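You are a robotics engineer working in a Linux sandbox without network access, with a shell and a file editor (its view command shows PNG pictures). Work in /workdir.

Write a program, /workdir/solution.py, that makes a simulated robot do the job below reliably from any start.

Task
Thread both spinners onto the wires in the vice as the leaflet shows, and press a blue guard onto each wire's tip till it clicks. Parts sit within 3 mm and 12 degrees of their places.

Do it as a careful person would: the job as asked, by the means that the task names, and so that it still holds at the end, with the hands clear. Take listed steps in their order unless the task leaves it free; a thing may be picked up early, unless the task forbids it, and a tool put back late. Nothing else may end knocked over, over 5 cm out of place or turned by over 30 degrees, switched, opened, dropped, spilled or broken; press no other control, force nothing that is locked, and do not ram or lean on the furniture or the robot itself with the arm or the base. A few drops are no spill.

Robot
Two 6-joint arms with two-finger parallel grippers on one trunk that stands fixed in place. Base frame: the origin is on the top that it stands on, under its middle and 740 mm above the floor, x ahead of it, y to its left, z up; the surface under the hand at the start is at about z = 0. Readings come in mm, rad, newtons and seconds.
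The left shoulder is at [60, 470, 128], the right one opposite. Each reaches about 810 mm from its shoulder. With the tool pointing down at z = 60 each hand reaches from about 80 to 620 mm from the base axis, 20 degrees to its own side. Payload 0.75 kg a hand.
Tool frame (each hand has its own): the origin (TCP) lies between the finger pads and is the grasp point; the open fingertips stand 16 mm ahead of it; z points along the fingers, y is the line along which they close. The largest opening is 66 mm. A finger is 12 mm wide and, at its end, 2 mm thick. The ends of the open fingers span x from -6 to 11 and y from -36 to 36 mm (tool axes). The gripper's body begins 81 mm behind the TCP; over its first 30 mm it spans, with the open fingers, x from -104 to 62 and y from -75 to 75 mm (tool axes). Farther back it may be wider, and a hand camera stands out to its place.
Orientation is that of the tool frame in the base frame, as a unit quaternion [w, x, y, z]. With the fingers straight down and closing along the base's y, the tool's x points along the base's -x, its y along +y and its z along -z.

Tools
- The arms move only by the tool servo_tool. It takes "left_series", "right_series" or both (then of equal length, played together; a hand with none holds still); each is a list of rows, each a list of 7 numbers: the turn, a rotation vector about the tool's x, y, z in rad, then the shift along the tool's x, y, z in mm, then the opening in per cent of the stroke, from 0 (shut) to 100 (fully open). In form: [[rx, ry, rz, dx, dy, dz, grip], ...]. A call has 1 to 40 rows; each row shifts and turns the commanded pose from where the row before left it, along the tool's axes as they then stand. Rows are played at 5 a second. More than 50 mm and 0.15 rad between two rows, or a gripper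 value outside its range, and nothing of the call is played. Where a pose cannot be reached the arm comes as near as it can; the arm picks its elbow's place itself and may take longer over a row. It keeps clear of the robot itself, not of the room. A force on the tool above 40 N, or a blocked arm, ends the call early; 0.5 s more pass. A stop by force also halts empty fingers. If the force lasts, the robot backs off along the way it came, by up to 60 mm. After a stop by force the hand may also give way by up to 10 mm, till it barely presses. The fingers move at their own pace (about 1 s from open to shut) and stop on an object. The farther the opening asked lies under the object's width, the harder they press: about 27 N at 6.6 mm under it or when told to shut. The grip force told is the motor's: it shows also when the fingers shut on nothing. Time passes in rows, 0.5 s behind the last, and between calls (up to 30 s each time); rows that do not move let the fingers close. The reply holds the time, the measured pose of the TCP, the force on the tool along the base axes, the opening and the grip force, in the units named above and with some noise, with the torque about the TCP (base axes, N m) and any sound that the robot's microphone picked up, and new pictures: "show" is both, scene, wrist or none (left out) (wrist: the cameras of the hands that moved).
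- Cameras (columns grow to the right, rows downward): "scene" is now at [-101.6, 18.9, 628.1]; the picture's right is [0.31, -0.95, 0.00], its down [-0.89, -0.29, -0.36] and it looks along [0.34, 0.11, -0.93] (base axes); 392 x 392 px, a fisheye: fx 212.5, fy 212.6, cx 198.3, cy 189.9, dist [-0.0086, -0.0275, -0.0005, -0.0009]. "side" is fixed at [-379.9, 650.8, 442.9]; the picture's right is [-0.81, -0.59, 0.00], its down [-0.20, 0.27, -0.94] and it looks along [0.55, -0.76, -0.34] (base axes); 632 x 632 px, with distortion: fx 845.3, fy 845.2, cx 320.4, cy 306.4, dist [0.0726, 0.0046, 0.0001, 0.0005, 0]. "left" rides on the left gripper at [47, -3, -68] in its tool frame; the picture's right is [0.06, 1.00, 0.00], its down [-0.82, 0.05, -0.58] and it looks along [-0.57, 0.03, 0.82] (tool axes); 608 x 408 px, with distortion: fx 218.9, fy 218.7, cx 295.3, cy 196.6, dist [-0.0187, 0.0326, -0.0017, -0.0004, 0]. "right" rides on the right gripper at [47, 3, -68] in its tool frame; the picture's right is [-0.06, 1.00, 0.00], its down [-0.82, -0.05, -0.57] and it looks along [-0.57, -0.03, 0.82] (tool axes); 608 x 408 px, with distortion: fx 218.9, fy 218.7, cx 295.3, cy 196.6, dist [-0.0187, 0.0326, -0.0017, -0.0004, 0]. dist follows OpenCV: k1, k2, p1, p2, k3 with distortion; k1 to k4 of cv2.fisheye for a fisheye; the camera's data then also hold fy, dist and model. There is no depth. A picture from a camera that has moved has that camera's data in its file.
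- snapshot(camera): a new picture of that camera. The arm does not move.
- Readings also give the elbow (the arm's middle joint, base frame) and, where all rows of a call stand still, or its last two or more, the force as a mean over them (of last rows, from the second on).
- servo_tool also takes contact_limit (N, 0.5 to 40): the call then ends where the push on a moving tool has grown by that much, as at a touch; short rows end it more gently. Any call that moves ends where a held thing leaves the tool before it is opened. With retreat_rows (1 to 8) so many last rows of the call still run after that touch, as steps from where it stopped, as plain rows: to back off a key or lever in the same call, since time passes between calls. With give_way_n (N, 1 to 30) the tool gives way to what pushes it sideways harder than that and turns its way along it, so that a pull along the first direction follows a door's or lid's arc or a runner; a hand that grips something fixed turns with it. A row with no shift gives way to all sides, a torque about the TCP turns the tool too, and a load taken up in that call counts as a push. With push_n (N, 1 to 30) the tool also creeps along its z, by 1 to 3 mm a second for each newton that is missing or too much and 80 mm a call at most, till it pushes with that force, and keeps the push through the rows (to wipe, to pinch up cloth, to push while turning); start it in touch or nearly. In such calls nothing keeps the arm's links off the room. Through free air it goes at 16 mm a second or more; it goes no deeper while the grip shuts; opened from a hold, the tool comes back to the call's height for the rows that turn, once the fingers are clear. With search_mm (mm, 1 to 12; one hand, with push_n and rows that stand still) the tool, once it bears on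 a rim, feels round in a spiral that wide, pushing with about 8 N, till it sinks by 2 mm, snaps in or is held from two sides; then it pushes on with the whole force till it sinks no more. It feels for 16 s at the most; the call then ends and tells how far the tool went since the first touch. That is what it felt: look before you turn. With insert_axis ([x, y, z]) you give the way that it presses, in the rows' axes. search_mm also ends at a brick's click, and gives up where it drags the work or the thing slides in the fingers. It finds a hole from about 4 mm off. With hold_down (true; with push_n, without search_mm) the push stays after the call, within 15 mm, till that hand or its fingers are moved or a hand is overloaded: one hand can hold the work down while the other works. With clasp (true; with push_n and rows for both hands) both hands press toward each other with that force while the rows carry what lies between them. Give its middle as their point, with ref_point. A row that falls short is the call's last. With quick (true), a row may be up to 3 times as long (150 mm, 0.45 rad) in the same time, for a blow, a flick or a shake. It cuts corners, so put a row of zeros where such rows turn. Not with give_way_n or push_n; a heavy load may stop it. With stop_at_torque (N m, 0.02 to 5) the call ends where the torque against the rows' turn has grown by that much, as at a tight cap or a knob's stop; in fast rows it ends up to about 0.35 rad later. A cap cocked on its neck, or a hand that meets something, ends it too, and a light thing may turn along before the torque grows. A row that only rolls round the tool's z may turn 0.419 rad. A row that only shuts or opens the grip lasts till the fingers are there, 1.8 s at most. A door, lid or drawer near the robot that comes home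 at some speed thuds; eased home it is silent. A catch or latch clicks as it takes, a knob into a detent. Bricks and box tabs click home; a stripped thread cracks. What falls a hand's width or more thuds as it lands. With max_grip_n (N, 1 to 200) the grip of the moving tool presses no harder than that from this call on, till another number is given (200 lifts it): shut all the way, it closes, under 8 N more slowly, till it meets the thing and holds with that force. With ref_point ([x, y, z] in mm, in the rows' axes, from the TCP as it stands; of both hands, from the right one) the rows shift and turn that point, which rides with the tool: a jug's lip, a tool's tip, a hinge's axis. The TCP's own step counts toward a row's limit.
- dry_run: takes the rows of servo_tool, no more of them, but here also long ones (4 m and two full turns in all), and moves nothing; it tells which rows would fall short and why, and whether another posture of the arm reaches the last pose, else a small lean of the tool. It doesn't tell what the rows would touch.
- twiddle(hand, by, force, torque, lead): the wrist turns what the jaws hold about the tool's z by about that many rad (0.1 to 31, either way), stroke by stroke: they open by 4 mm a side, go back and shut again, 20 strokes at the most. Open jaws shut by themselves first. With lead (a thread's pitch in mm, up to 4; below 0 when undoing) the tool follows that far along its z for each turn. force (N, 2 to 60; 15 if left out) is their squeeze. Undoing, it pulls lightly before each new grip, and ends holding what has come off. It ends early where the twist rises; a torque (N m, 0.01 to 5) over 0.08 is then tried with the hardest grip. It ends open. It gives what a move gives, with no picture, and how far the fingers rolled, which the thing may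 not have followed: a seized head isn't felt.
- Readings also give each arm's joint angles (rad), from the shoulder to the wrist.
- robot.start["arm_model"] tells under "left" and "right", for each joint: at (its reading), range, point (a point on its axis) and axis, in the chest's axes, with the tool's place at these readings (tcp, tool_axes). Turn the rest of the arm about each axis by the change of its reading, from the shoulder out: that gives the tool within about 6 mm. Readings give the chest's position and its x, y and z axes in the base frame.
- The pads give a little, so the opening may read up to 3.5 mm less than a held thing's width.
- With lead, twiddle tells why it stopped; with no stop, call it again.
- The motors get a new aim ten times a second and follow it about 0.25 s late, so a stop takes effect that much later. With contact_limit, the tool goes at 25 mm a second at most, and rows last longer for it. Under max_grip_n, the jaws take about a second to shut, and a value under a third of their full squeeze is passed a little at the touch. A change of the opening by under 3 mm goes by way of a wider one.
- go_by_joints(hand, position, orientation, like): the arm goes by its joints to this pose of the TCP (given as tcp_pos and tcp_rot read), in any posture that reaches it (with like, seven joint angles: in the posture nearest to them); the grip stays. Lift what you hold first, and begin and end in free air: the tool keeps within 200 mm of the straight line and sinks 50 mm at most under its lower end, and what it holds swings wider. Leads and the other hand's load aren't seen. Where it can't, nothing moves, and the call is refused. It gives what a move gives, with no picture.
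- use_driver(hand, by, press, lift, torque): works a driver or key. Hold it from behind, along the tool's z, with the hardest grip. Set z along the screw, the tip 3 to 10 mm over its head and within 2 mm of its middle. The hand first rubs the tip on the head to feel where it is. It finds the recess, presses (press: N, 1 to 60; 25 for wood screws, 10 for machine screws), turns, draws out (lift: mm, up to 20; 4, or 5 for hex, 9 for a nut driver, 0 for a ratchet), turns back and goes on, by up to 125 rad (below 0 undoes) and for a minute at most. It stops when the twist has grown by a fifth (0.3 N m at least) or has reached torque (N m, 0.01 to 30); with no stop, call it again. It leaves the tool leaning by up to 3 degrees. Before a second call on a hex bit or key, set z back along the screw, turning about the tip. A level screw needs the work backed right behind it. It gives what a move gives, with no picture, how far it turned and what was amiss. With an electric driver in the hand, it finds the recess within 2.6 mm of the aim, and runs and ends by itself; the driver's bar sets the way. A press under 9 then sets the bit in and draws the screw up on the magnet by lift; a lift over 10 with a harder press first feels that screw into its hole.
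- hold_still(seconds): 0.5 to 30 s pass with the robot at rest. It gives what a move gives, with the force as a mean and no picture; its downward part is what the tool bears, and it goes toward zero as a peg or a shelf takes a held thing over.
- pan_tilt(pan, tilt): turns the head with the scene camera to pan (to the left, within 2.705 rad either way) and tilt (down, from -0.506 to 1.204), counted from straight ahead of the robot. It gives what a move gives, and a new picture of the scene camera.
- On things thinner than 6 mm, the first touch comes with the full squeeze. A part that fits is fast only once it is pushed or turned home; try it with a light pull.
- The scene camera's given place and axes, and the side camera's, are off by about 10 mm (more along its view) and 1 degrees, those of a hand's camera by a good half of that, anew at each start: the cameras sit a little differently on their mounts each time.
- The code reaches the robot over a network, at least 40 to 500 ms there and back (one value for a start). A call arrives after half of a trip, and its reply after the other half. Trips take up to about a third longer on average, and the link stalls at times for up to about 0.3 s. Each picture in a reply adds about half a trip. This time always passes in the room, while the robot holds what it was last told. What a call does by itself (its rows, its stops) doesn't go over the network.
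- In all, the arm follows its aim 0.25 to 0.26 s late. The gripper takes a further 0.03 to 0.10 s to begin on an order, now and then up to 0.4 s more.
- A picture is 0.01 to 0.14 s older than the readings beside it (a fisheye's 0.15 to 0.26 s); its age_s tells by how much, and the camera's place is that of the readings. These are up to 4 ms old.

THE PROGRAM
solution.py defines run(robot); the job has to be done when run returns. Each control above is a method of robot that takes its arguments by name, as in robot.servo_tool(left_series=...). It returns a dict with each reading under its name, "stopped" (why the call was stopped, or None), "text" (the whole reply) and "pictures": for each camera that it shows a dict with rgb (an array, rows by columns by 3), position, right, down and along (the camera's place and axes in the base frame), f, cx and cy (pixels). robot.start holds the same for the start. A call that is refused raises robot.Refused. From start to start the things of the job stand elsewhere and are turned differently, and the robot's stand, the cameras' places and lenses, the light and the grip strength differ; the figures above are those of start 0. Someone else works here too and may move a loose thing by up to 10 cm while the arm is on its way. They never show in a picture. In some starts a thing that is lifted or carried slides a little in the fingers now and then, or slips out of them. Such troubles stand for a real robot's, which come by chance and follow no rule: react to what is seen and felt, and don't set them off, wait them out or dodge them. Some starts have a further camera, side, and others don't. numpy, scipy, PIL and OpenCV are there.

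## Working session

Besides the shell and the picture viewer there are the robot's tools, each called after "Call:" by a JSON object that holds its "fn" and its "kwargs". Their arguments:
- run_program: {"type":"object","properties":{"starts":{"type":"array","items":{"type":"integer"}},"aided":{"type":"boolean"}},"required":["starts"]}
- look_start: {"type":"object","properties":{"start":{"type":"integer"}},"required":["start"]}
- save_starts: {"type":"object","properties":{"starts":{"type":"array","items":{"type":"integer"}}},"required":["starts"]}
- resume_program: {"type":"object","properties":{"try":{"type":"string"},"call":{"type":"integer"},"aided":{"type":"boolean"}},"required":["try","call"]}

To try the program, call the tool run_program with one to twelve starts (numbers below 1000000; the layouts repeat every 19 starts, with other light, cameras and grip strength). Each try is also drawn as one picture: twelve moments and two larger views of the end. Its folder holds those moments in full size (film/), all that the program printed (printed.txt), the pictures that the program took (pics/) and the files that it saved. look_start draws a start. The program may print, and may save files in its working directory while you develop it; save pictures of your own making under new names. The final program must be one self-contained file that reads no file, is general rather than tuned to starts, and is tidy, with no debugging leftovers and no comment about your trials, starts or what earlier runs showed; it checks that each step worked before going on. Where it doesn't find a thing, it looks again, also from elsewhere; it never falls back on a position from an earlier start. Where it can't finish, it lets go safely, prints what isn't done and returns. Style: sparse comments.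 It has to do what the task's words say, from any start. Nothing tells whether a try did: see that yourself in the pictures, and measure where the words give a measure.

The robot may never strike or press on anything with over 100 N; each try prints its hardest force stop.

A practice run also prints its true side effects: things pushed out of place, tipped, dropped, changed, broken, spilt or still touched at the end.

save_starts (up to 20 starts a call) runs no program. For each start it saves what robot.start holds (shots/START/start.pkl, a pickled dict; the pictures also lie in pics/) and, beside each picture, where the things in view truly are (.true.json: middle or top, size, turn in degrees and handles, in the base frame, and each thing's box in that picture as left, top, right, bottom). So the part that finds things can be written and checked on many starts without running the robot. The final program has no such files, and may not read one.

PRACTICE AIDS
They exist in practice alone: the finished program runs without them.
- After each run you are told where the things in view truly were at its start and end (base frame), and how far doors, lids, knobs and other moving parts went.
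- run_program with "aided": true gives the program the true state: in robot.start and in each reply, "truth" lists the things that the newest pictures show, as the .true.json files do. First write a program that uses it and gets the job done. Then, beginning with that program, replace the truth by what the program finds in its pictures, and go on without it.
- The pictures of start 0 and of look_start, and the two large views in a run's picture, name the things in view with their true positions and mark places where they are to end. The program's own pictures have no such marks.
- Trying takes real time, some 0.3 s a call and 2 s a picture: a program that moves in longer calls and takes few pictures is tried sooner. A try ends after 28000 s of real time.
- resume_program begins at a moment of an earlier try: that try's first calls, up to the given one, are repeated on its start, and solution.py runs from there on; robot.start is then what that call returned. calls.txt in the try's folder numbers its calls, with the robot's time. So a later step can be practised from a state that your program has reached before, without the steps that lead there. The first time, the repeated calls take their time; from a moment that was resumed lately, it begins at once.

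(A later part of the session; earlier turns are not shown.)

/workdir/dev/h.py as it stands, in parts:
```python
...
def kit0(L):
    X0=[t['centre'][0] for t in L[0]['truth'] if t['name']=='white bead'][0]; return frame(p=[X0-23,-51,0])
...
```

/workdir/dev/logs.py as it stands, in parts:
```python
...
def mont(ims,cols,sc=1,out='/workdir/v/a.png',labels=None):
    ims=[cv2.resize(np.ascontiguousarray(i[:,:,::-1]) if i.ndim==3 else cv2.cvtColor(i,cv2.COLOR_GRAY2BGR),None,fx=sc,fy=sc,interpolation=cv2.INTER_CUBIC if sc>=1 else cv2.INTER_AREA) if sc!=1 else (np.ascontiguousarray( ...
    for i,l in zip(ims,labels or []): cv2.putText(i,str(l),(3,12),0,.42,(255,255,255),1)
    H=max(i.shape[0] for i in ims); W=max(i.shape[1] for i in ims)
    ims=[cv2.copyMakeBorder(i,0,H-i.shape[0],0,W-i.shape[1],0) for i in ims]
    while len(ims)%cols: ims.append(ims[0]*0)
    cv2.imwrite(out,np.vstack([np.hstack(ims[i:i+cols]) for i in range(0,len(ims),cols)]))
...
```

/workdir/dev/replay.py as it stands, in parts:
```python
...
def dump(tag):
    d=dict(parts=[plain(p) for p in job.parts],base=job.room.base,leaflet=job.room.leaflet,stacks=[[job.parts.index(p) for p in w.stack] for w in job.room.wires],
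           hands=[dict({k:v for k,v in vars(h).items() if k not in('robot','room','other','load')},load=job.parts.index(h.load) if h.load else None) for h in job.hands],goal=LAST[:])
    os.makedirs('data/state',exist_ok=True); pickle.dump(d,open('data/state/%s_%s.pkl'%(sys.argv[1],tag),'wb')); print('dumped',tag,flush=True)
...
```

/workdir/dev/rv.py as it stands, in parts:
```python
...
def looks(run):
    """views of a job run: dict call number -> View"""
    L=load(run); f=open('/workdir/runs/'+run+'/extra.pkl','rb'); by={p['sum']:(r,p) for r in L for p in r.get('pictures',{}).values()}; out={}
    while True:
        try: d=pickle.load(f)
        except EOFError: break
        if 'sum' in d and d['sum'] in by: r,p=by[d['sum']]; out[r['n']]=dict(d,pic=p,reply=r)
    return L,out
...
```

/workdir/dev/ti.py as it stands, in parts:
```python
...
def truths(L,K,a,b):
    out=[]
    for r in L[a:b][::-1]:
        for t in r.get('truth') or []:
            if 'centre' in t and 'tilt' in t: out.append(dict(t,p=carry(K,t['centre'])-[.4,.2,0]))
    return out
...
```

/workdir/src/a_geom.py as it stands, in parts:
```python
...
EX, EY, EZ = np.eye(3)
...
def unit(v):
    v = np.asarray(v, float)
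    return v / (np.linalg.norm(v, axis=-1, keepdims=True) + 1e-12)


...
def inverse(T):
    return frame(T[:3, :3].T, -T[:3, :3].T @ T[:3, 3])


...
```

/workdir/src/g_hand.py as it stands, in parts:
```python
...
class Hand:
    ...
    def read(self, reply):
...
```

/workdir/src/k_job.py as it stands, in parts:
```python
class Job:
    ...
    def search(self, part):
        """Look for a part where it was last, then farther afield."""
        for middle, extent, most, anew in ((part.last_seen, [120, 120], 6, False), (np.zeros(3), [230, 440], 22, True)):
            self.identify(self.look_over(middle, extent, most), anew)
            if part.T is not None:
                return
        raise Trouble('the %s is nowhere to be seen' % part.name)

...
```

Call:
{"fn": "run_program", "kwargs": {"starts": [86,83,89,94,77,78,81,84], "aided": true}}

```text
start 86: the simulator could not run this start; take another

start 83: the simulator could not run this start; take another

start 89: the simulator could not run this start; take another

start 94: the simulator could not run this start; take another

start 77: the simulator could not run this start; take another

start 78: the simulator could not run this start; take another

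start 81: the simulator could not run this start; take another

start 84: the simulator could not run this start; take another
```

```bash
cd /workdir; free -m; df -h /workdir /tmp | tail -2; ps aux --sort=-rss | head -8 | cut -c1-160; ls -la runs | tail -12; ls -la runs/020* 2>/dev/null | head -30
```

```text
               total        used        free      shared  buff/cache   available
Mem:            3987         353        3307          13         563        3633
Swap:              0           0           0
/dev/vda        252G  3.7G   78G   5% /
/dev/vda        252G  3.7G   78G   5% /
USER       PID %CPU %MEM    VSZ   RSS TTY      STAT START   TIME COMMAND
root         1  0.2  0.3  63936 12520 ?        S<Ll 16:43   0:55 /process_api --firecracker-init --addr 0.0.0.0:2024 --max-ws-buffer-size 32768 --block-local-co
agent      511  0.0  0.1   6096  5160 ?        Ss   16:44   0:00 bash /dev/fd/3
agent     7645  0.0  0.1   7112  4232 ?        R    22:08   0:00 ps aux --sort=-rss
agent     7594  0.0  0.0   7696  3436 ?        S    22:08   0:00 sleep 30
agent     7638  0.0  0.0   6096  3416 ?        S    22:08   0:00 bash /dev/fd/3
agent     7647  0.0  0.0   7696  3348 ?        S    22:08   0:00 cut -c1-160
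drwxr-xr-x  4 agent agent 4096 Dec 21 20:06 018_start51
drwxr-xr-x  4 agent agent 4096 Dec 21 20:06 018_start52
drwxr-xr-x  4 agent agent 4096 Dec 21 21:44 019_start58
drwxr-xr-x  4 agent agent 4096 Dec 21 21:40 019_start64
drwxr-xr-x  4 agent agent 4096 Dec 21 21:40 019_start67
drwxr-xr-x  4 agent agent 4096 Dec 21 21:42 019_start68
drwxr-xr-x  4 agent agent 4096 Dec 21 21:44 019_start69
drwxr-xr-x  4 agent agent 4096 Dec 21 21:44 019_start70
drwxr-xr-x  4 agent agent 4096 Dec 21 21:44 019_start72
drwxr-xr-x  4 agent agent 4096 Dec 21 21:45 019_start73
drwxr-xr-x  4 agent agent 4096 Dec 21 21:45 019_start74
drwxr-xr-x  4 agent agent 4096 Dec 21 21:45 019_start75
```

Call:
{"fn": "run_program", "kwargs": {"starts": [105,102,108,113,96,97,100,103], "aided": true}}

```text
start 105: the program ran to its end; ended at 1854 s after 679 calls; force stops 0; side effects: none; picture: runs/021_start105/film.png
truly, at the start (base frame, mm): red sleeve middle [162.0, -217.0, 18.0], turned -61.0 degrees; black bead middle [243.0, 149.0, 22.0], turned -90.0 degrees; brass spinner body middle [266.0, 21.0, 22.0], turned -82.0 degrees; yellow bead middle [295.0, 89.0, 22.0], turned -90.0 degrees; brass bell weight middle [259.0, -88.0, 16.0], turned 108.0 degrees; red bead middle [191.0, 149.0, 22.0], turned -90.0 degrees; silver twin blade middle [287.0, 114.0, 15.0], turned 179.0 degrees; red bead middle [295.0, 209.0, 22.0], turned -90.0 degrees; green sleeve middle [310.0, -20.0, 18.0], turned -10.0 degrees; white bead middle [243.0, 89.0, 22.0], turned -90.0 degrees; silver spinner body middle [383.0, 37.0, 10.0], turned 121.0 degrees; orange bead middle [295.0, 149.0, 22.0], turned -90.0 degrees; yellow bead middle [191.0, 89.0, 22.0], turned -90.0 degrees; brass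 twin blade middle [174.0, -159.0, 15.0], turned -176.0 degrees; black bead middle [243.0, 209.0, 22.0], turned -90.0 degrees; blue tip guard middle [381.0, -208.0, 8.0], turned -125.0 degrees
truly, at the end (base frame, mm): red sleeve middle [170.0, -1.0, 76.0], turned -149.0 degrees; black bead middle [171.0, -102.0, 153.0], turned 72.0 degrees; brass spinner body middle [170.0, -1.0, 108.0], turned 7.0 degrees; yellow bead middle [170.0, -101.0, 131.0], turned -7.0 degrees; brass bell weight middle [170.0, 0.0, 138.0], turned 3.0 degrees; red bead middle [171.0, -1.0, 149.0], turned 50.0 degrees; silver twin blade middle [171.0, -1.0, 161.0], turned 95.0 degrees; red bead middle [170.0, -1.0, 172.0], turned 15.0 degrees; green sleeve middle [170.0, -101.0, 76.0], turned 63.0 degrees; white bead middle [170.0, -101.0, 90.0], turned -59.0 degrees; silver spinner body middle [170.0, -101.0, 105.0], turned -172.0 degrees; orange bead middle [169.0, -101.0, 120.0], turned 101.0 degrees; yellow bead middle [170.0, -1.0, 126.0], turned 86.0 degrees; brass twin blade middle [171.0, -101.0, 142.0], turned -90.0 degrees; black bead middle [170.0, -1.0, 90.0], turned -119.0 degrees; blue tip guard middle [170.0, -1.0, 192.0], turned -142.0 degrees
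Trying again: dropped the black bead
Trying again: dropped the white bead
Trying again: out of reach of the left arm
Trying again: the white bead missed the wire
Trying again: the yellow bead missed the wire
Trying again: the yellow bead missed the wire
Trying again: the yellow bead missed the wire
Both spinners are threaded and their guards have clicked home.

start 102: the program ran to its end; ended at 1809 s after 592 calls; force stops 0; side effects: none; picture: runs/021_start102/film.png
truly, at the start (base frame, mm): red sleeve middle [373.0, -22.0, 9.0], turned -80.0 degrees; black bead middle [243.0, 149.0, 22.0], turned -90.0 degrees; brass spinner body middle [378.0, -326.0, 13.0], turned -58.0 degrees; yellow bead middle [295.0, 89.0, 22.0], turned -90.0 degrees; brass bell weight middle [382.0, -109.0, 7.0], turned 23.0 degrees; red bead middle [191.0, 149.0, 22.0], turned -90.0 degrees; silver twin blade middle [312.0, -131.0, 15.0], turned -179.0 degrees; red bead middle [295.0, 209.0, 22.0], turned -90.0 degrees; green sleeve middle [97.0, -25.0, 9.0], turned 64.0 degrees; white bead middle [243.0, 89.0, 22.0], turned -90.0 degrees; silver spinner body middle [231.0, -19.0, 19.0], turned 154.0 degrees; orange bead middle [295.0, 149.0, 22.0], turned -90.0 degrees; yellow bead middle [191.0, 89.0, 22.0], turned -90.0 degrees; brass twin blade middle [160.0, -346.0, 15.0], turned 12.0 degrees; black bead middle [243.0, 209.0, 22.0], turned -90.0 degrees; blue tip guard middle [351.0, 203.0, 8.0], turned 150.0 degrees
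truly, at the end (base frame, mm): red sleeve middle [170.0, -1.0, 76.0], turned 28.0 degrees; black bead middle [170.0, -1.0, 90.0], turned 104.0 degrees; brass spinner body middle [170.0, 0.0, 108.0], turned 79.0 degrees; yellow bead middle [170.0, -100.0, 131.0], turned -108.0 degrees; brass bell weight middle [170.0, 0.0, 138.0], turned 141.0 degrees; red bead middle [171.0, 0.0, 150.0], turned 148.0 degrees; silver twin blade middle [170.0, 0.0, 161.0], turned 57.0 degrees; red bead middle [295.0, 209.0, 22.0], turned -90.0 degrees; green sleeve middle [170.0, -100.0, 76.0], turned 163.0 degrees; white bead middle [170.0, -101.0, 90.0], turned 148.0 degrees; silver spinner body middle [170.0, -101.0, 105.0], turned 21.0 degrees; orange bead middle [170.0, -101.0, 120.0], turned 21.0 degrees; yellow bead middle [171.0, -1.0, 126.0], turned 150.0 degrees; brass twin blade middle [171.0, -100.0, 142.0], turned -125.0 degrees; black bead middle [243.0, 209.0, 22.0], turned -90.0 degrees; blue tip guard middle [351.0, 203.0, 8.0], turned 150.0 degrees
Trying again: the green sleeve is no longer where it was
Trying again: the silver body is no longer where it was
Trying again: dropped the yellow bead
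Trying again: the yellow bead missed the wire
Trying again: the yellow bead missed the wire
Trying again: the yellow bead missed the wire
Trying again: the yellow bead missed the wire
Trying again: the yellow bead missed the wire
Trying again: the yellow bead missed the wire
Trying again: the yellow bead missed the wire
Trying again: the yellow bead missed the wire
Trying again: there is no free place for the yellow bead
Trying again: the yellow bead is no longer where it was
Trying again: out of reach of the right arm
Trying again: out of reach of the right arm
Trying again: out of reach of the right arm
Trying again: out of reach of the right arm
Stopped: the silver blade does not lie along the vice. Not done: black bead on the short wire, red bead on the long wire, blue guard on the short wire, blue guard on the long wire.

start 108: the program ran to its end; ended at 927 s after 348 calls; force stops 0; side effects: none; picture: runs/021_start108/film.png
truly, at the start (base frame, mm): red sleeve middle [220.0, -253.0, 18.0], turned 144.0 degrees; black bead middle [343.0, 149.0, 22.0], turned -90.0 degrees; brass spinner body middle [412.0, 26.0, 22.0], turned 66.0 degrees; yellow bead middle [395.0, 89.0, 22.0], turned -90.0 degrees; brass bell weight middle [364.0, -401.0, 8.0], turned 74.0 degrees; red bead middle [291.0, 149.0, 22.0], turned -90.0 degrees; silver twin blade middle [318.0, -281.0, 15.0], turned -157.0 degrees; red bead middle [395.0, 209.0, 22.0], turned -90.0 degrees; green sleeve middle [264.0, -227.0, 18.0], turned -79.0 degrees; white bead middle [343.0, 89.0, 22.0], turned -90.0 degrees; silver spinner body middle [412.0, -285.0, 19.0], turned 131.0 degrees; orange bead middle [395.0, 149.0, 22.0], turned -90.0 degrees; yellow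 bead middle [291.0, 89.0, 22.0], turned -90.0 degrees; brass twin blade middle [475.0, -231.0, 6.0], turned -106.0 degrees; black bead middle [343.0, 209.0, 22.0], turned -90.0 degrees; blue tip guard middle [367.0, 283.0, 6.0], turned 177.0 degrees
truly, at the end (base frame, mm): red sleeve middle [270.0, 0.0, 76.0], turned 24.0 degrees; black bead middle [343.0, 149.0, 22.0], turned -90.0 degrees; brass spinner body middle [412.0, 26.0, 22.0], turned 66.0 degrees; yellow bead middle [395.0, 89.0, 22.0], turned -90.0 degrees; brass bell weight middle [364.0, -401.0, 8.0], turned 74.0 degrees; red bead middle [291.0, 149.0, 22.0], turned -90.0 degrees; silver twin blade middle [318.0, -281.0, 15.0], turned -157.0 degrees; red bead middle [395.0, 209.0, 22.0], turned -90.0 degrees; green sleeve middle [269.0, -100.0, 76.0], turned -48.0 degrees; white bead middle [342.0, 89.0, 22.0], turned -114.0 degrees; silver spinner body middle [412.0, -285.0, 19.0], turned 131.0 degrees; orange bead middle [395.0, 149.0, 22.0], turned -90.0 degrees; yellow bead middle [291.0, 89.0, 22.0], turned -90.0 degrees; brass twin blade middle [475.0, -231.0, 6.0], turned -106.0 degrees; black bead middle [378.0, -72.0, 14.0], turned -110.0 degrees; blue tip guard middle [367.0, 283.0, 6.0], turned 177.0 degrees
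Trying again: dropped the red sleeve
Trying again: the black bead missed the wire
Trying again: the black bead missed the wire
Trying again: the black bead missed the wire
Trying again: the black bead missed the wire
Trying again: the black bead missed the wire
Trying again: the black bead missed the wire
Trying again: the black bead missed the wire
Trying again: the black bead missed the wire
Trying again: the black bead missed the wire
Trying again: the black bead missed the wire
Trying again: the black bead missed the wire
Trying again: the black bead missed the wire
Stopped: the black bead could not be put on the long wire. Not done: black bead on the long wire, white bead on the short wire, brass body on the long wire, silver body on the short wire, yellow bead on the long wire, orange bead on the short wire, brass bell on the long wire, yellow bead on the short wire, red bead on the long wire, brass blade on the short wire, silver blade on the long wire, black bead on the short wire, red bead on the long wire, blue guard on the short wire, blue guard on the long wire.

start 113: the program ran to its end; ended at 1555 s after 617 calls; force stops 0; side effects: none; picture: runs/021_start113/film.png
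truly, at the start (base frame, mm): red sleeve middle [391.0, -237.0, 9.0], turned -85.0 degrees; black bead middle [243.0, 149.0, 22.0], turned -90.0 degrees; brass spinner body middle [363.0, 11.0, 13.0], turned 134.0 degrees; yellow bead middle [295.0, 89.0, 22.0], turned -90.0 degrees; brass bell weight middle [372.0, -327.0, 7.0], turned 124.0 degrees; red bead middle [191.0, 149.0, 22.0], turned -90.0 degrees; silver twin blade middle [296.0, 16.0, 15.0], turned -99.0 degrees; red bead middle [295.0, 209.0, 22.0], turned -90.0 degrees; green sleeve middle [290.0, -59.0, 18.0], turned 124.0 degrees; white bead middle [243.0, 89.0, 22.0], turned -90.0 degrees; silver spinner body middle [383.0, 57.0, 10.0], turned 110.0 degrees; orange bead middle [295.0, 149.0, 22.0], turned -90.0 degrees; yellow bead middle [191.0, 89.0, 22.0], turned -90.0 degrees; brass twin blade middle [190.0, -375.0, 6.0], turned 156.0 degrees; black bead middle [243.0, 209.0, 22.0], turned -90.0 degrees; blue tip guard middle [367.0, -107.0, 8.0], turned 152.0 degrees
truly, at the end (base frame, mm): red sleeve middle [170.0, -1.0, 76.0], turned 49.0 degrees; black bead middle [170.0, -100.0, 153.0], turned -139.0 degrees; brass spinner body middle [171.0, -1.0, 108.0], turned 8.0 degrees; yellow bead middle [170.0, 0.0, 126.0], turned -129.0 degrees; brass bell weight middle [170.0, -1.0, 138.0], turned -114.0 degrees; red bead middle [171.0, -1.0, 149.0], turned 46.0 degrees; silver twin blade middle [170.0, 0.0, 161.0], turned -91.0 degrees; red bead middle [170.0, -1.0, 172.0], turned 0.0 degrees; green sleeve middle [170.0, -101.0, 76.0], turned -62.0 degrees; white bead middle [170.0, -101.0, 90.0], turned -73.0 degrees; silver spinner body middle [170.0, -101.0, 105.0], turned -179.0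 degrees; orange bead middle [170.0, -100.0, 120.0], turned 47.0 degrees; yellow bead middle [169.0, -100.0, 131.0], turned -163.0 degrees; brass twin blade middle [170.0, -100.0, 142.0], turned 90.0 degrees; black bead middle [171.0, 0.0, 90.0], turned -153.0 degrees; blue tip guard middle [170.0, -101.0, 173.0], turned -27.0 degrees
Trying again: dropped the yellow bead
Trying again: the yellow bead missed the wire
Trying again: the yellow bead missed the wire
Trying again: the yellow bead missed the wire
Trying again: dropped the red bead
Both spinners are threaded and their guards have clicked home.

start 96: the program ran to its end; ended at 1815 s after 697 calls; force stops 0; side effects: none; picture: runs/021_start96/film.png
truly, at the start (base frame, mm): red sleeve middle [362.0, -34.0, 9.0], turned 34.0 degrees; black bead middle [243.0, 149.0, 22.0], turned -90.0 degrees; brass spinner body middle [94.0, -185.0, 13.0], turned 148.0 degrees; yellow bead middle [295.0, 89.0, 22.0], turned -90.0 degrees; brass bell weight middle [345.0, -243.0, 7.0], turned 166.0 degrees; red bead middle [191.0, 149.0, 22.0], turned -90.0 degrees; silver twin blade middle [145.0, -207.0, 15.0], turned 34.0 degrees; red bead middle [295.0, 209.0, 22.0], turned -90.0 degrees; green sleeve middle [396.0, -130.0, 9.0], turned 96.0 degrees; white bead middle [243.0, 89.0, 22.0], turned -90.0 degrees; silver spinner body middle [153.0, -259.0, 19.0], turned 54.0 degrees; orange bead middle [295.0, 149.0, 22.0], turned -90.0 degrees; yellow bead middle [191.0, 89.0, 22.0], turned -90.0 degrees; brass twin blade middle [142.0, -325.0, 15.0], turned 152.0 degrees; black bead middle [243.0, 209.0, 22.0], turned -90.0 degrees; blue tip guard middle [290.0, -158.0, 17.0], turned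 85.0 degrees
truly, at the end (base frame, mm): red sleeve middle [170.0, 0.0, 76.0], turned -159.0 degrees; black bead middle [171.0, -101.0, 153.0], turned -123.0 degrees; brass spinner body middle [170.0, -1.0, 108.0], turned -120.0 degrees; yellow bead middle [170.0, -101.0, 131.0], turned 4.0 degrees; brass bell weight middle [171.0, -1.0, 138.0], turned -68.0 degrees; red bead middle [170.0, -1.0, 172.0], turned -141.0 degrees; silver twin blade middle [170.0, -1.0, 161.0], turned 91.0 degrees; red bead middle [170.0, -1.0, 149.0], turned 112.0 degrees; green sleeve middle [170.0, -101.0, 76.0], turned -76.0 degrees; white bead middle [170.0, -101.0, 90.0], turned 149.0 degrees; silver spinner body middle [169.0, -101.0, 105.0], turned -112.0 degrees; orange bead middle [170.0, -101.0, 120.0], turned 106.0 degrees; yellow bead middle [170.0, -1.0, 126.0], turned 172.0 degrees; brass twin blade middle [171.0, -102.0, 142.0], turned -90.0 degrees; black bead middle [170.0, -1.0, 90.0], turned 133.0 degrees; blue tip guard middle [170.0, -1.0, 192.0], turned -67.0 degrees
Trying again: dropped the black bead
Trying again: the black bead missed the wire
Trying again: the black bead missed the wire
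Trying again: the black bead missed the wire
Trying again: the black bead missed the wire
Trying again: the black bead missed the wire
Trying again: the black bead missed the wire
Trying again: the black bead missed the wire
Trying again: dropped the yellow bead
Both spinners are threaded and their guards have clicked home.

start 97: the program ran to its end; ended at 1298 s after 448 calls; force stops 0; side effects: none; picture: runs/021_start97/film.png
truly, at the start (base frame, mm): red sleeve middle [186.0, -241.0, 18.0], turned 31.0 degrees; black bead middle [243.0, 149.0, 22.0], turned -90.0 degrees; brass spinner body middle [282.0, -242.0, 22.0], turned -125.0 degrees; yellow bead middle [295.0, 89.0, 22.0], turned -90.0 degrees; brass bell weight middle [254.0, -160.0, 16.0], turned -32.0 degrees; red bead middle [191.0, 149.0, 22.0], turned -90.0 degrees; silver twin blade middle [183.0, -336.0, 15.0], turned 134.0 degrees; red bead middle [295.0, 209.0, 22.0], turned -90.0 degrees; green sleeve middle [332.0, -269.0, 9.0], turned -63.0 degrees; white bead middle [243.0, 89.0, 22.0], turned -90.0 degrees; silver spinner body middle [126.0, -308.0, 19.0], turned -50.0 degrees; orange bead middle [295.0, 149.0, 22.0], turned -90.0 degrees; yellow bead middle [191.0, 89.0, 22.0], turned -90.0 degrees; brass twin blade middle [315.0, -306.0, 15.0], turned -164.0 degrees; black bead middle [243.0, 209.0, 22.0], turned -90.0 degrees; blue tip guard middle [265.0, -111.0, 17.0], turned 51.0 degrees
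truly, at the end (base frame, mm): red sleeve middle [170.0, -1.0, 76.0], turned -45.0 degrees; black bead middle [243.0, 150.0, 22.0], turned -90.0 degrees; brass spinner body middle [170.0, 0.0, 108.0], turned -166.0 degrees; yellow bead middle [295.0, 89.0, 22.0], turned -90.0 degrees; brass bell weight middle [254.0, -159.0, 16.0], turned -32.0 degrees; red bead middle [191.0, 150.0, 22.0], turned -90.0 degrees; silver twin blade middle [183.0, -335.0, 15.0], turned 134.0 degrees; red bead middle [295.0, 209.0, 22.0], turned -90.0 degrees; green sleeve middle [171.0, -100.0, 76.0], turned 69.0 degrees; white bead middle [171.0, -100.0, 90.0], turned -97.0 degrees; silver spinner body middle [170.0, -100.0, 105.0], turned 68.0 degrees; orange bead middle [280.0, -53.0, 14.0], turned -96.0 degrees; yellow bead middle [170.0, -1.0, 126.0], turned 150.0 degrees; brass twin blade middle [315.0, -306.0, 15.0], turned -164.0 degrees; black bead middle [170.0, -1.0, 90.0], turned 40.0 degrees; blue tip guard middle [265.0, -110.0, 17.0], turned 51.0 degrees
Trying again: dropped the brass body
Trying again: the orange bead missed the wire
Trying again: the orange bead missed the wire
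Trying again: the orange bead missed the wire
Trying again: the orange bead missed the wire
Trying again: the orange bead missed the wire
Trying again: the orange bead missed the wire
Trying again: the orange bead missed the wire
Trying again: the orange bead missed the wire
Trying again: the orange bead missed the wire
Trying again: the orange bead missed the wire
Trying again: the orange bead missed the wire
Trying again: the orange bead missed the wire
Stopped: the orange bead could not be put on the short wire. Not done: orange bead on the short wire, brass bell on the long wire, yellow bead on the short wire, red bead on the long wire, brass blade on the short wire, silver blade on the long wire, black bead on the short wire, red bead on the long wire, blue guard on the short wire, blue guard on the long wire.

start 100: the program ran to its end; ended at 814 s after 303 calls; force stops 0; side effects: none; picture: runs/021_start100/film.png
truly, at the start (base frame, mm): red sleeve middle [388.0, -174.0, 9.0], turned 121.0 degrees; black bead middle [293.0, 149.0, 22.0], turned -90.0 degrees; brass spinner body middle [187.0, -296.0, 22.0], turned -20.0 degrees; yellow bead middle [345.0, 89.0, 22.0], turned -90.0 degrees; brass bell weight middle [325.0, -267.0, 16.0], turned 151.0 degrees; red bead middle [241.0, 149.0, 22.0], turned -90.0 degrees; silver twin blade middle [256.0, -232.0, 15.0], turned 103.0 degrees; red bead middle [345.0, 209.0, 22.0], turned -90.0 degrees; green sleeve middle [215.0, -311.0, 18.0], turned 14.0 degrees; white bead middle [293.0, 89.0, 22.0], turned -90.0 degrees; silver spinner body middle [448.0, -259.0, 10.0], turned -136.0 degrees; orange bead middle [345.0, 149.0, 22.0], turned -90.0 degrees; yellow bead middle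 [241.0, 89.0, 22.0], turned -90.0 degrees; brass twin blade middle [429.0, -190.0, 6.0], turned -56.0 degrees; black bead middle [293.0, 209.0, 22.0], turned -90.0 degrees; blue tip guard middle [422.0, 88.0, 8.0], turned -126.0 degrees
truly, at the end (base frame, mm): red sleeve middle [221.0, -1.0, 76.0], turned -102.0 degrees; black bead middle [293.0, 149.0, 22.0], turned -90.0 degrees; brass spinner body middle [187.0, -296.0, 22.0], turned -20.0 degrees; yellow bead middle [345.0, 89.0, 22.0], turned -90.0 degrees; brass bell weight middle [325.0, -267.0, 16.0], turned 151.0 degrees; red bead middle [241.0, 149.0, 22.0], turned -90.0 degrees; silver twin blade middle [256.0, -232.0, 15.0], turned 103.0 degrees; red bead middle [345.0, 209.0, 22.0], turned -90.0 degrees; green sleeve middle [220.0, -100.0, 76.0], turned -14.0 degrees; white bead middle [293.0, 89.0, 22.0], turned -90.0 degrees; silver spinner body middle [448.0, -259.0, 10.0], turned -136.0 degrees; orange bead middle [345.0, 149.0, 22.0], turned -90.0 degrees; yellow bead middle [241.0, 89.0, 22.0], turned -90.0 degrees; brass twin blade middle [429.0, -190.0, 6.0], turned -56.0 degrees; black bead middle [308.0, -30.0, 14.0], turned 44.0 degrees; blue tip guard middle [422.0, 88.0, 8.0], turned -126.0 degrees
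Trying again: the black bead missed the wire
Trying again: the black bead missed the wire
Trying again: the black bead missed the wire
Trying again: the black bead missed the wire
Trying again: the black bead missed the wire
Trying again: the black bead missed the wire
Trying again: the black bead missed the wire
Trying again: the black bead missed the wire
Trying again: the black bead missed the wire
Trying again: the black bead missed the wire
Trying again: the black bead missed the wire
Trying again: the black bead missed the wire
Stopped: the black bead could not be put on the long wire. Not done: black bead on the long wire, white bead on the short wire, brass body on the long wire, silver body on the short wire, yellow bead on the long wire, orange bead on the short wire, brass bell on the long wire, yellow bead on the short wire, red bead on the long wire, brass blade on the short wire, silver blade on the long wire, black bead on the short wire, red bead on the long wire, blue guard on the short wire, blue guard on the long wire.

start 103: the program ran to its end; ended at 1665 s after 458 calls; force stops 0; side effects: none; picture: runs/021_start103/film.png
truly, at the start (base frame, mm): red sleeve middle [341.0, -44.0, 5.0], turned 83.0 degrees; black bead middle [243.0, 149.0, 22.0], turned -90.0 degrees; brass spinner body middle [341.0, -383.0, 6.0], turned -116.0 degrees; yellow bead middle [295.0, 89.0, 22.0], turned -90.0 degrees; brass bell weight middle [100.0, -42.0, 7.0], turned 83.0 degrees; red bead middle [191.0, 149.0, 22.0], turned -90.0 degrees; silver twin blade middle [349.0, 125.0, 6.0], turned 50.0 degrees; red bead middle [295.0, 209.0, 22.0], turned -90.0 degrees; green sleeve middle [261.0, -57.0, 18.0], turned 29.0 degrees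; white bead middle [243.0, 89.0, 22.0], turned -90.0 degrees; silver spinner body middle [371.0, -31.0, 10.0], turned 45.0 degrees; orange bead middle [295.0, 149.0, 22.0], turned -90.0 degrees; yellow bead middle [191.0, 89.0, 22.0], turned -90.0 degrees; brass twin blade middle [316.0, -312.0, 15.0], turned -46.0 degrees; black bead middle [243.0, 209.0, 22.0], turned -90.0 degrees; blue tip guard middle [290.0, 37.0, 17.0], turned 73.0 degrees
truly, at the end (base frame, mm): red sleeve middle [170.0, -1.0, 76.0], turned -126.0 degrees; black bead middle [243.0, 149.0, 22.0], turned -90.0 degrees; brass spinner body middle [171.0, -1.0, 108.0], turned 172.0 degrees; yellow bead middle [170.0, -1.0, 126.0], turned 177.0 degrees; brass bell weight middle [100.0, -42.0, 7.0], turned 83.0 degrees; red bead middle [191.0, 149.0, 22.0], turned -90.0 degrees; silver twin blade middle [349.0, 125.0, 6.0], turned 50.0 degrees; red bead middle [295.0, 209.0, 22.0], turned -90.0 degrees; green sleeve middle [170.0, -100.0, 76.0], turned -56.0 degrees; white bead middle [170.0, -101.0, 90.0], turned 169.0 degrees; silver spinner body middle [170.0, -102.0, 105.0], turned -67.0 degrees; orange bead middle [212.0, -18.0, 15.0], turned 56.0 degrees; yellow bead middle [212.0, 176.0, 15.0], turned 31.0 degrees; brass twin blade middle [316.0, -312.0, 15.0], turned -46.0 degrees; black bead middle [170.0, -1.0, 90.0], turned 30.0 degrees; blue tip guard middle [290.0, 37.0, 17.0], turned 73.0 degrees
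Trying again: dropped the yellow bead
Trying again: dropped the orange bead
Trying again: the orange bead cannot be taken as it lies
Trying again: the orange bead cannot be taken as it lies
Trying again: the orange bead cannot be taken as it lies
Trying again: the orange bead cannot be taken as it lies
Trying again: the orange bead cannot be taken as it lies
Trying again: the orange bead cannot be taken as it lies
Trying again: the orange bead cannot be taken as it lies
Trying again: the orange bead cannot be taken as it lies
Trying again: the orange bead cannot be taken as it lies
Trying again: the orange bead cannot be taken as it lies
Trying again: the orange bead cannot be taken as it lies
Trying again: the orange bead cannot be taken as it lies
Trying again: the orange bead cannot be taken as it lies
Trying again: the orange bead cannot be taken as it lies
Trying again: the orange bead cannot be taken as it lies
Stopped: the orange bead could not be put on the short wire. Not done: orange bead on the short wire, brass bell on the long wire, yellow bead on the short wire, red bead on the long wire, brass blade on the short wire, silver blade on the long wire, black bead on the short wire, red bead on the long wire, blue guard on the short wire, blue guard on the long wire.
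```

```bash
cd /workdir
sed -n '/INJECT/,$p' runs/021_start100/notes.txt | grep -v "approach\|force" | cut -c1-150 | head -60
```

```text
84 t237 INJECT set_down black bead
84 t237 SET DOWN black bead [58. 0. 14.] 1.00
91 t256 PICK black bead right lean 16.00 cost 0.15 26.77 1.38 True
93 t264 recheck black bead 0.85 [-0.44 -4.4 -0.02 -0. -0. 0. ] 128
95 t273  rest black bead [[0.91 75] [0.90 76] [0.88 83] [0.87 84]]
95 t273  rest black bead [[0.92 73] [0.91 74] [0.90 77] [0.88 82]]
95 t273 inspect black bead 0.92 [-0.53 -4.34 0.42 0.5 -1.29 -1.24]
95 t273 PICK black bead right lean 64.00 cost 0.48 26.78 0.55 True
96 t281 recheck black bead 0.57 [-0.27 0.29 -0.14 -0. -0. -0. ] 24
99 t287 recheck black bead 0.55 [ 0.48 -0.25 -0.21 -0. 0. -0. ] 19
100 t289 down [ 1.13 -0.13 -13.22] [-0.4 -0.58 -0.03 -0.01 0.01 -0. ]
102 t291 shut 11.50 12.78 [ 0.12 0.3 -0.48 -0. 0. -0. ]
105 t299 held black bead 0.63 [-0.22 0.14 -0.43 0.01 -0.08 0.02] 83
105 t299  SLID 0.77 0.02 [-0.22 0.07 -0.52 -0.32 -0.03 -0.12]
109 t307 held black bead 0.74 [ 0.15 0.01 -0.16 0. -0.01 0.01] 62
109 t307 over tip [-0.21 0.11 6.86]
110 t310 held black bead 0.74 [ 0.63 -0. -0.04 -0. -0.02 -0. ] 59
110 t310 entered [-0.51 0.27 0.37]
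111 t312 held black bead 0.72 [ 0.74 0.01 -0.01 -0. -0.02 0. ] 57
111 t312  SLID 0.74 0.02 [ 0.74 0.01 -0.03 -0.14 -0.02 -0.02]
111 t312 entered [-0.44 0.58 0.39]
111 t312 TROUBLE the black bead missed the wire
114 t316 held black bead 0.67 [ 0.2 -0.01 -0.28 -0. -0.02 0. ] 63
114 t316  SLID 0.71 0.02 [ 0.19 -0. -0.33 0.2 -0.13 0.17]
116 t328 held black bead 0.69 [-0.37 -0.06 0.05 0. -0.03 0.01] 87
116 t328  SLID 0.71 0.02 [-0.41 -0.08 0.08 0.02 -0.02 0.05]
119 t334 held black bead 0.71 [-0.07 0.03 0.06 -0. -0.02 -0. ] 99
119 t334  SLID 0.73 0.02 [-0.08 0.04 0.06 0.04 -0. 0.02]
119 t334 over tip [-0.42 -0.18 4.25]
120 t336 held black bead 0.68 [ 0.06 -0.06 -0.1 -0. -0.01 -0.01] 101
120 t336 entered [-0.55 0.89 0.3 ]
121 t338 held black bead 0.68 [ 0.05 -0. -0.06 0. 0.01 -0. ] 101
121 t338 entered [-0.37 1.01 0.33]
121 t338 TROUBLE the black bead missed the wire
124 t343 held black bead 0.68 [-0.07 0.05 0.1 -0. 0. -0. ] 79
124 t343  SLID 0.85 0.02 [ 0.08 0.03 -0.05 -0.28 -0.26 -0.18]
126 t354 held black bead 0.80 [-0.19 0.01 -0.04 -0. -0.03 -0. ] 79
126 t354  SLID 0.86 0.02 [-0.09 0. -0.2 -0.28 -0.02 -0.13]
129 t361 held black bead 0.68 [ 0.3 0.07 0.03 -0. -0.02 -0. ] 48
129 t361 over tip [-0.31 -0.09 4.95]
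130 t363 held black bead 0.69 [ 0.25 0.08 0.07 -0. -0.02 -0. ] 47
130 t363 entered [-0.13 0.08 1.41]
131 t365 held black bead 0.64 [ 0.26 0.05 0.04 -0. -0.03 -0. ] 46
131 t365  SLID 0.67 0.02 [ 0.39 0.13 0.08 -0.18 -0. -0.06]
131 t365 entered [0.31 0.07 1.56]
131 t365 TROUBLE the black bead missed the wire
134 t370 held black bead 0.65 [-0.02 -0.07 -0.12 -0. -0.01 0. ] 39
134 t370  SLID 0.77 0.02 [-0.67 -0.16 -0.51 0.31 0.2 0.16]
134 t370 SET DOWN black bead [58. 0. 15.36] 0.29
140 t386 PICK black bead left lean 48.00 cost 0.60 26.78 0.66 True
143 t398 recheck black bead 0.60 [ 3.05 2.61 -0.22 -0. 0. -0.01] 154
145 t407  rest black bead [[0.77 81] [0.77 83] [0.76 129] [0.74 90]]
145 t407  rest black bead [[0.77 82] [0.76 129] [0.76 83] [0.74 90]]
145 t407 inspect black bead 0.77 [ 2.63 2.3 -1.15 -0.12 0.19 1.26]
145 t407 PICK black bead right lean 64.00 cost 0.70 26.74 1.39 True
147 t417 recheck black bead 0.60 [-0.1 0.39 -0.13 -0. -0. 0. ] 133
150 t423 recheck black bead 0.59 [ 0.13 -0.73 -0.17 -0. -0. -0. ] 85
151 t425 down [ 0. -0.49 -13.49] [ 0.3 0.49 1.14 0.01 0. -0. ]
153 t427 shut 11.30 12.74 [-0.08 1.04 0.44 0.01 0.01 -0. ]
157 t441 held black bead 0.65 [-0.37 0.02 -0.26 -0. -0.06 -0.01] 129
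```

```bash
cd /workdir && export OMP_NUM_THREADS=1 OPENBLAS_NUM_THREADS=1 && cat > dev/lb.py <<'E'
"""inspections of loose beads: truth vs estimate"""
from dev.ti import *
for run in sys.argv[1:]:
    L,D=looks(run); K=inverse(kit0(L)); lines=open('runs/%s/notes.txt'%run).read().split('\n')
    for i,l in enumerate(lines):
        m=re.match(r'(\d+) t\d+ inspect (\w+ bead) (\S+)',l)
        if m:
            n=int(m.group(1)); tr=[t for t in truths(L,K,n-3,n+1) if t['name']==m.group(2) and t['p'][2]<60 and abs(t['p'][2]-22)>1.5]
            nxt=' '.join(re.findall(r'TROUBLE.*?(missed|cannot|longer|caught)|(on wire)',x)[0][0] or 'ok' for x in lines[i:i+60] if re.findall(r'TROUBLE.*?(missed|cannot|longer|caught)|(on wire)',x))[:30]
            print(run[-3:],n,m.group(2),m.group(3),re.search(r'\[\[.*',lines[i-1]).group(0),'TRUE',tr and (tr[0]['p'].round().tolist(),tr[0]['tilt'],tr[0]['yaw']),nxt)
E
python3 -m dev.lb $(ls runs | grep ^021) | grep -v "^103 [34]"
```

```text
100 95 black bead 0.92 [[0.92 73] [0.91 74] [0.90 77] [0.88 82]] TRUE ([57.0, -4.0, 14.0], 0, 149.0) missed missed missed
100 145 black bead 0.77 [[0.77 82] [0.76 129] [0.76 83] [0.74 90]] TRUE ([60.0, 2.0, 14.0], 0, 10.0) missed missed missed
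100 198 black bead 0.78 [[0.78 101] [0.76 91] [0.75 90] [0.75 103]] TRUE ([39.0, 3.0, 14.0], 0, -31.0) missed missed missed
100 250 black bead 0.84 [[0.84 81] [0.83 83] [0.82 90] [0.81 95]] TRUE ([56.0, 2.0, 14.0], 0, -165.0) missed missed missed
102 303 yellow bead 0.61 [[0.61 88] [0.61 89] [0.61 89] [0.61 0]] TRUE ([45.0, 76.0, 14.0], 180, -25.0) missed missed missed
102 352 yellow bead 0.61 [[0.61 86] [0.61 96] [0.59 97] [0.59 95]] TRUE ([56.0, 1.0, 14.0], 180, 127.0) missed missed missed
102 405 yellow bead 0.63 [[0.63 95] [0.61 0] [0.60 122] [0.60 105]] TRUE ([58.0, -18.0, 14.0], 180, 126.0) missed missed longer
102 450 yellow bead 0.54 [[0.54 53] [0.53 54] [0.52 123] [0.51 92]] TRUE ([-57.0, -232.0, 15.0], 54, -65.0) ok ok
103 281 orange bead 0.73 [[0.73 0] [0.70 91] [0.70 38] [0.70 91]] TRUE ([-8.0, 33.0, 15.0], 10, 56.0) cannot cannot cannot cannot ca
103 294 orange bead 0.76 [[0.76 0] [0.76 100] [0.73 43] [0.73 94]] TRUE ([-8.0, 33.0, 15.0], 10, 56.0) cannot cannot cannot cannot ca
105 112 black bead 0.91 [[0.91 80] [0.89 80] [0.85 84] [0.83 103]] TRUE ([21.0, 233.0, 15.0], 79, -3.0) ok
105 159 white bead 0.72 [[0.72 76] [0.72 73] [0.70 0] [0.67 70]] TRUE ([47.0, 106.0, 14.0], 180, -106.0) missed
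105 196 white bead 0.69 [[0.69 0] [0.69 0] [0.64 92] [0.62 85]] TRUE ([54.0, -24.0, 14.0], 180, -141.0) ok ok
105 298 yellow bead 0.80 [[0.80 100] [0.79 98] [0.78 0] [0.78 98]] TRUE ([57.0, -20.0, 14.0], 0, -120.0) missed missed
105 361 yellow bead 0.75 [[0.75 0] [0.75 0] [0.73 84] [0.73 93]] TRUE ([59.0, 21.0, 14.0], 0, 177.0) ok ok
108 134 black bead 0.82 [[0.82 105] [0.80 103] [0.76 41] [0.75 110]] TRUE ([40.0, -0.0, 14.0], 0, -120.0) missed missed missed
108 186 black bead 0.87 [[0.87 103] [0.87 84] [0.85 93] [0.84 57]] TRUE ([55.0, 2.0, 14.0], 0, -167.0) missed missed missed
108 234 black bead 0.90 [[0.90 83] [0.89 94] [0.89 94] [0.87 103]] TRUE ([56.0, -19.0, 14.0], 0, 132.0) missed missed
108 295 black bead 0.88 [[0.88 69] [0.85 86] [0.85 96] [0.85 96]] TRUE ([38.0, -42.0, 14.0], 0, -130.0) missed missed
113 206 yellow bead 0.63 [[0.63 79] [0.61 58] [0.61 59] [0.60 91]] TRUE ([160.0, 84.0, 6.0], 101, 101.0) ok ok
113 291 yellow bead 0.53 [[0.53 72] [0.52 66] [0.52 79] [0.51 0]] TRUE ([57.0, 2.0, 14.0], 0, -28.0) missed missed missed
113 341 yellow bead 0.61 [[0.61 0] [0.60 73] [0.60 94] [0.60 99]] TRUE ([56.0, -4.0, 14.0], 0, 77.0) ok ok ok ok ok
113 391 red bead 0.69 [[0.69 98] [0.68 94] [0.67 97] [0.66 96]] TRUE ([77.0, -44.0, 15.0], 79, 167.0) ok ok ok
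t96 106 black bead 0.81 [[0.81 92] [0.81 95] [0.81 85] [0.80 128]] TRUE ([141.0, 94.0, 5.0], 0, -20.0) missed missed missed
t96 162 black bead 0.92 [[0.92 103] [0.88 82] [0.83 45] [0.82 41]] TRUE ([60.0, -3.0, 14.0], 0, 122.0) missed missed
t96 228 black bead 0.70 [[0.70 86] [0.70 88] [0.70 51] [0.69 99]] TRUE ([41.0, -1.0, 15.0], 54, 68.0) missed ok
t96 258 black bead 0.80 [[0.80 96] [0.79 99] [0.75 86] [0.71 136]] TRUE ([62.0, -4.0, 15.0], 101, 114.0) ok ok
t96 396 yellow bead 0.67 [[0.67 76] [0.67 72] [0.64 82] [0.63 97]] TRUE ([3.0, 140.0, 15.0], 79, -66.0) ok ok
t97 253 orange bead 0.83 [[0.83 80] [0.83 78] [0.79 49] [0.79 100]] TRUE ([56.0, -1.0, 14.0], 0, -151.0) missed missed missed
t97 305 orange bead 0.74 [[0.74 92] [0.72 93] [0.70 99] [0.69 85]] TRUE ([60.0, 3.0, 14.0], 0, -152.0) missed missed missed
t97 354 orange bead 0.71 [[0.71 84] [0.69 75] [0.69 0] [0.69 82]] TRUE ([60.0, -0.0, 14.0], 0, 101.0) missed missed missed
t97 401 orange bead 0.69 [[0.69 99] [0.66 95] [0.65 0] [0.65 95]] TRUE ([41.0, -0.0, 14.0], 0, -91.0) missed missed missed
```

```bash
cd /workdir && export OMP_NUM_THREADS=1 OPENBLAS_NUM_THREADS=1 && cat > dev/mkbeads.py <<'E'
"""data/beads.pkl: close views of loose beads with truth"""
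from dev.ti import *
out=[]
for run in sorted(r for r in os.listdir('runs') if int(r[:3])>=18 and os.path.exists('runs/%s/notes.txt'%r)):
    lines=open('runs/%s/notes.txt'%run).read().split('\n'); L=None
    for i,l in enumerate(lines):
        m=re.match(r'(\d+) t\d+ inspect (\w+ bead) (\S+)',l)
        if m:
            if L is None: L,D=looks(run); K=inverse(kit0(L))
            n=int(m.group(1)); tr=[t for t in truths(L,K,n-3,n+1) if t['name']==m.group(2) and t['p'][2]<60 and abs(t['p'][2]-22)>1.5]
            if not tr: continue
            ms=[k for k in sorted(D) if k<=n][-3:]
            out.append(dict(run=run,n=n,name=m.group(2),truth=tr[0],views=[{k:D[j][k] for k in('pic','T','tool','width','matched')} for j in ms]))
pickle.dump(out,open('data/beads.pkl','wb')); print(len(out))
ims=[];lab=[]
for d in out[::1][:32]:
    for w in d['views']:
        v=mk(w); im=aim(v,d['truth']['p'],11,112,EZ if abs(unit(v.eye-d['truth']['p'])[2])<.97 else EX).astype(float); ims.append((255*np.clip(im/np.percentile(im,99),0,1)**.6).astype(np.uint8)); lab.append('%s t%d'%(d['run'][-3:],d['truth']['tilt']))
mont(ims,12,labels=lab)
E
python3 -m dev.mkbeads
```

```text
45
```

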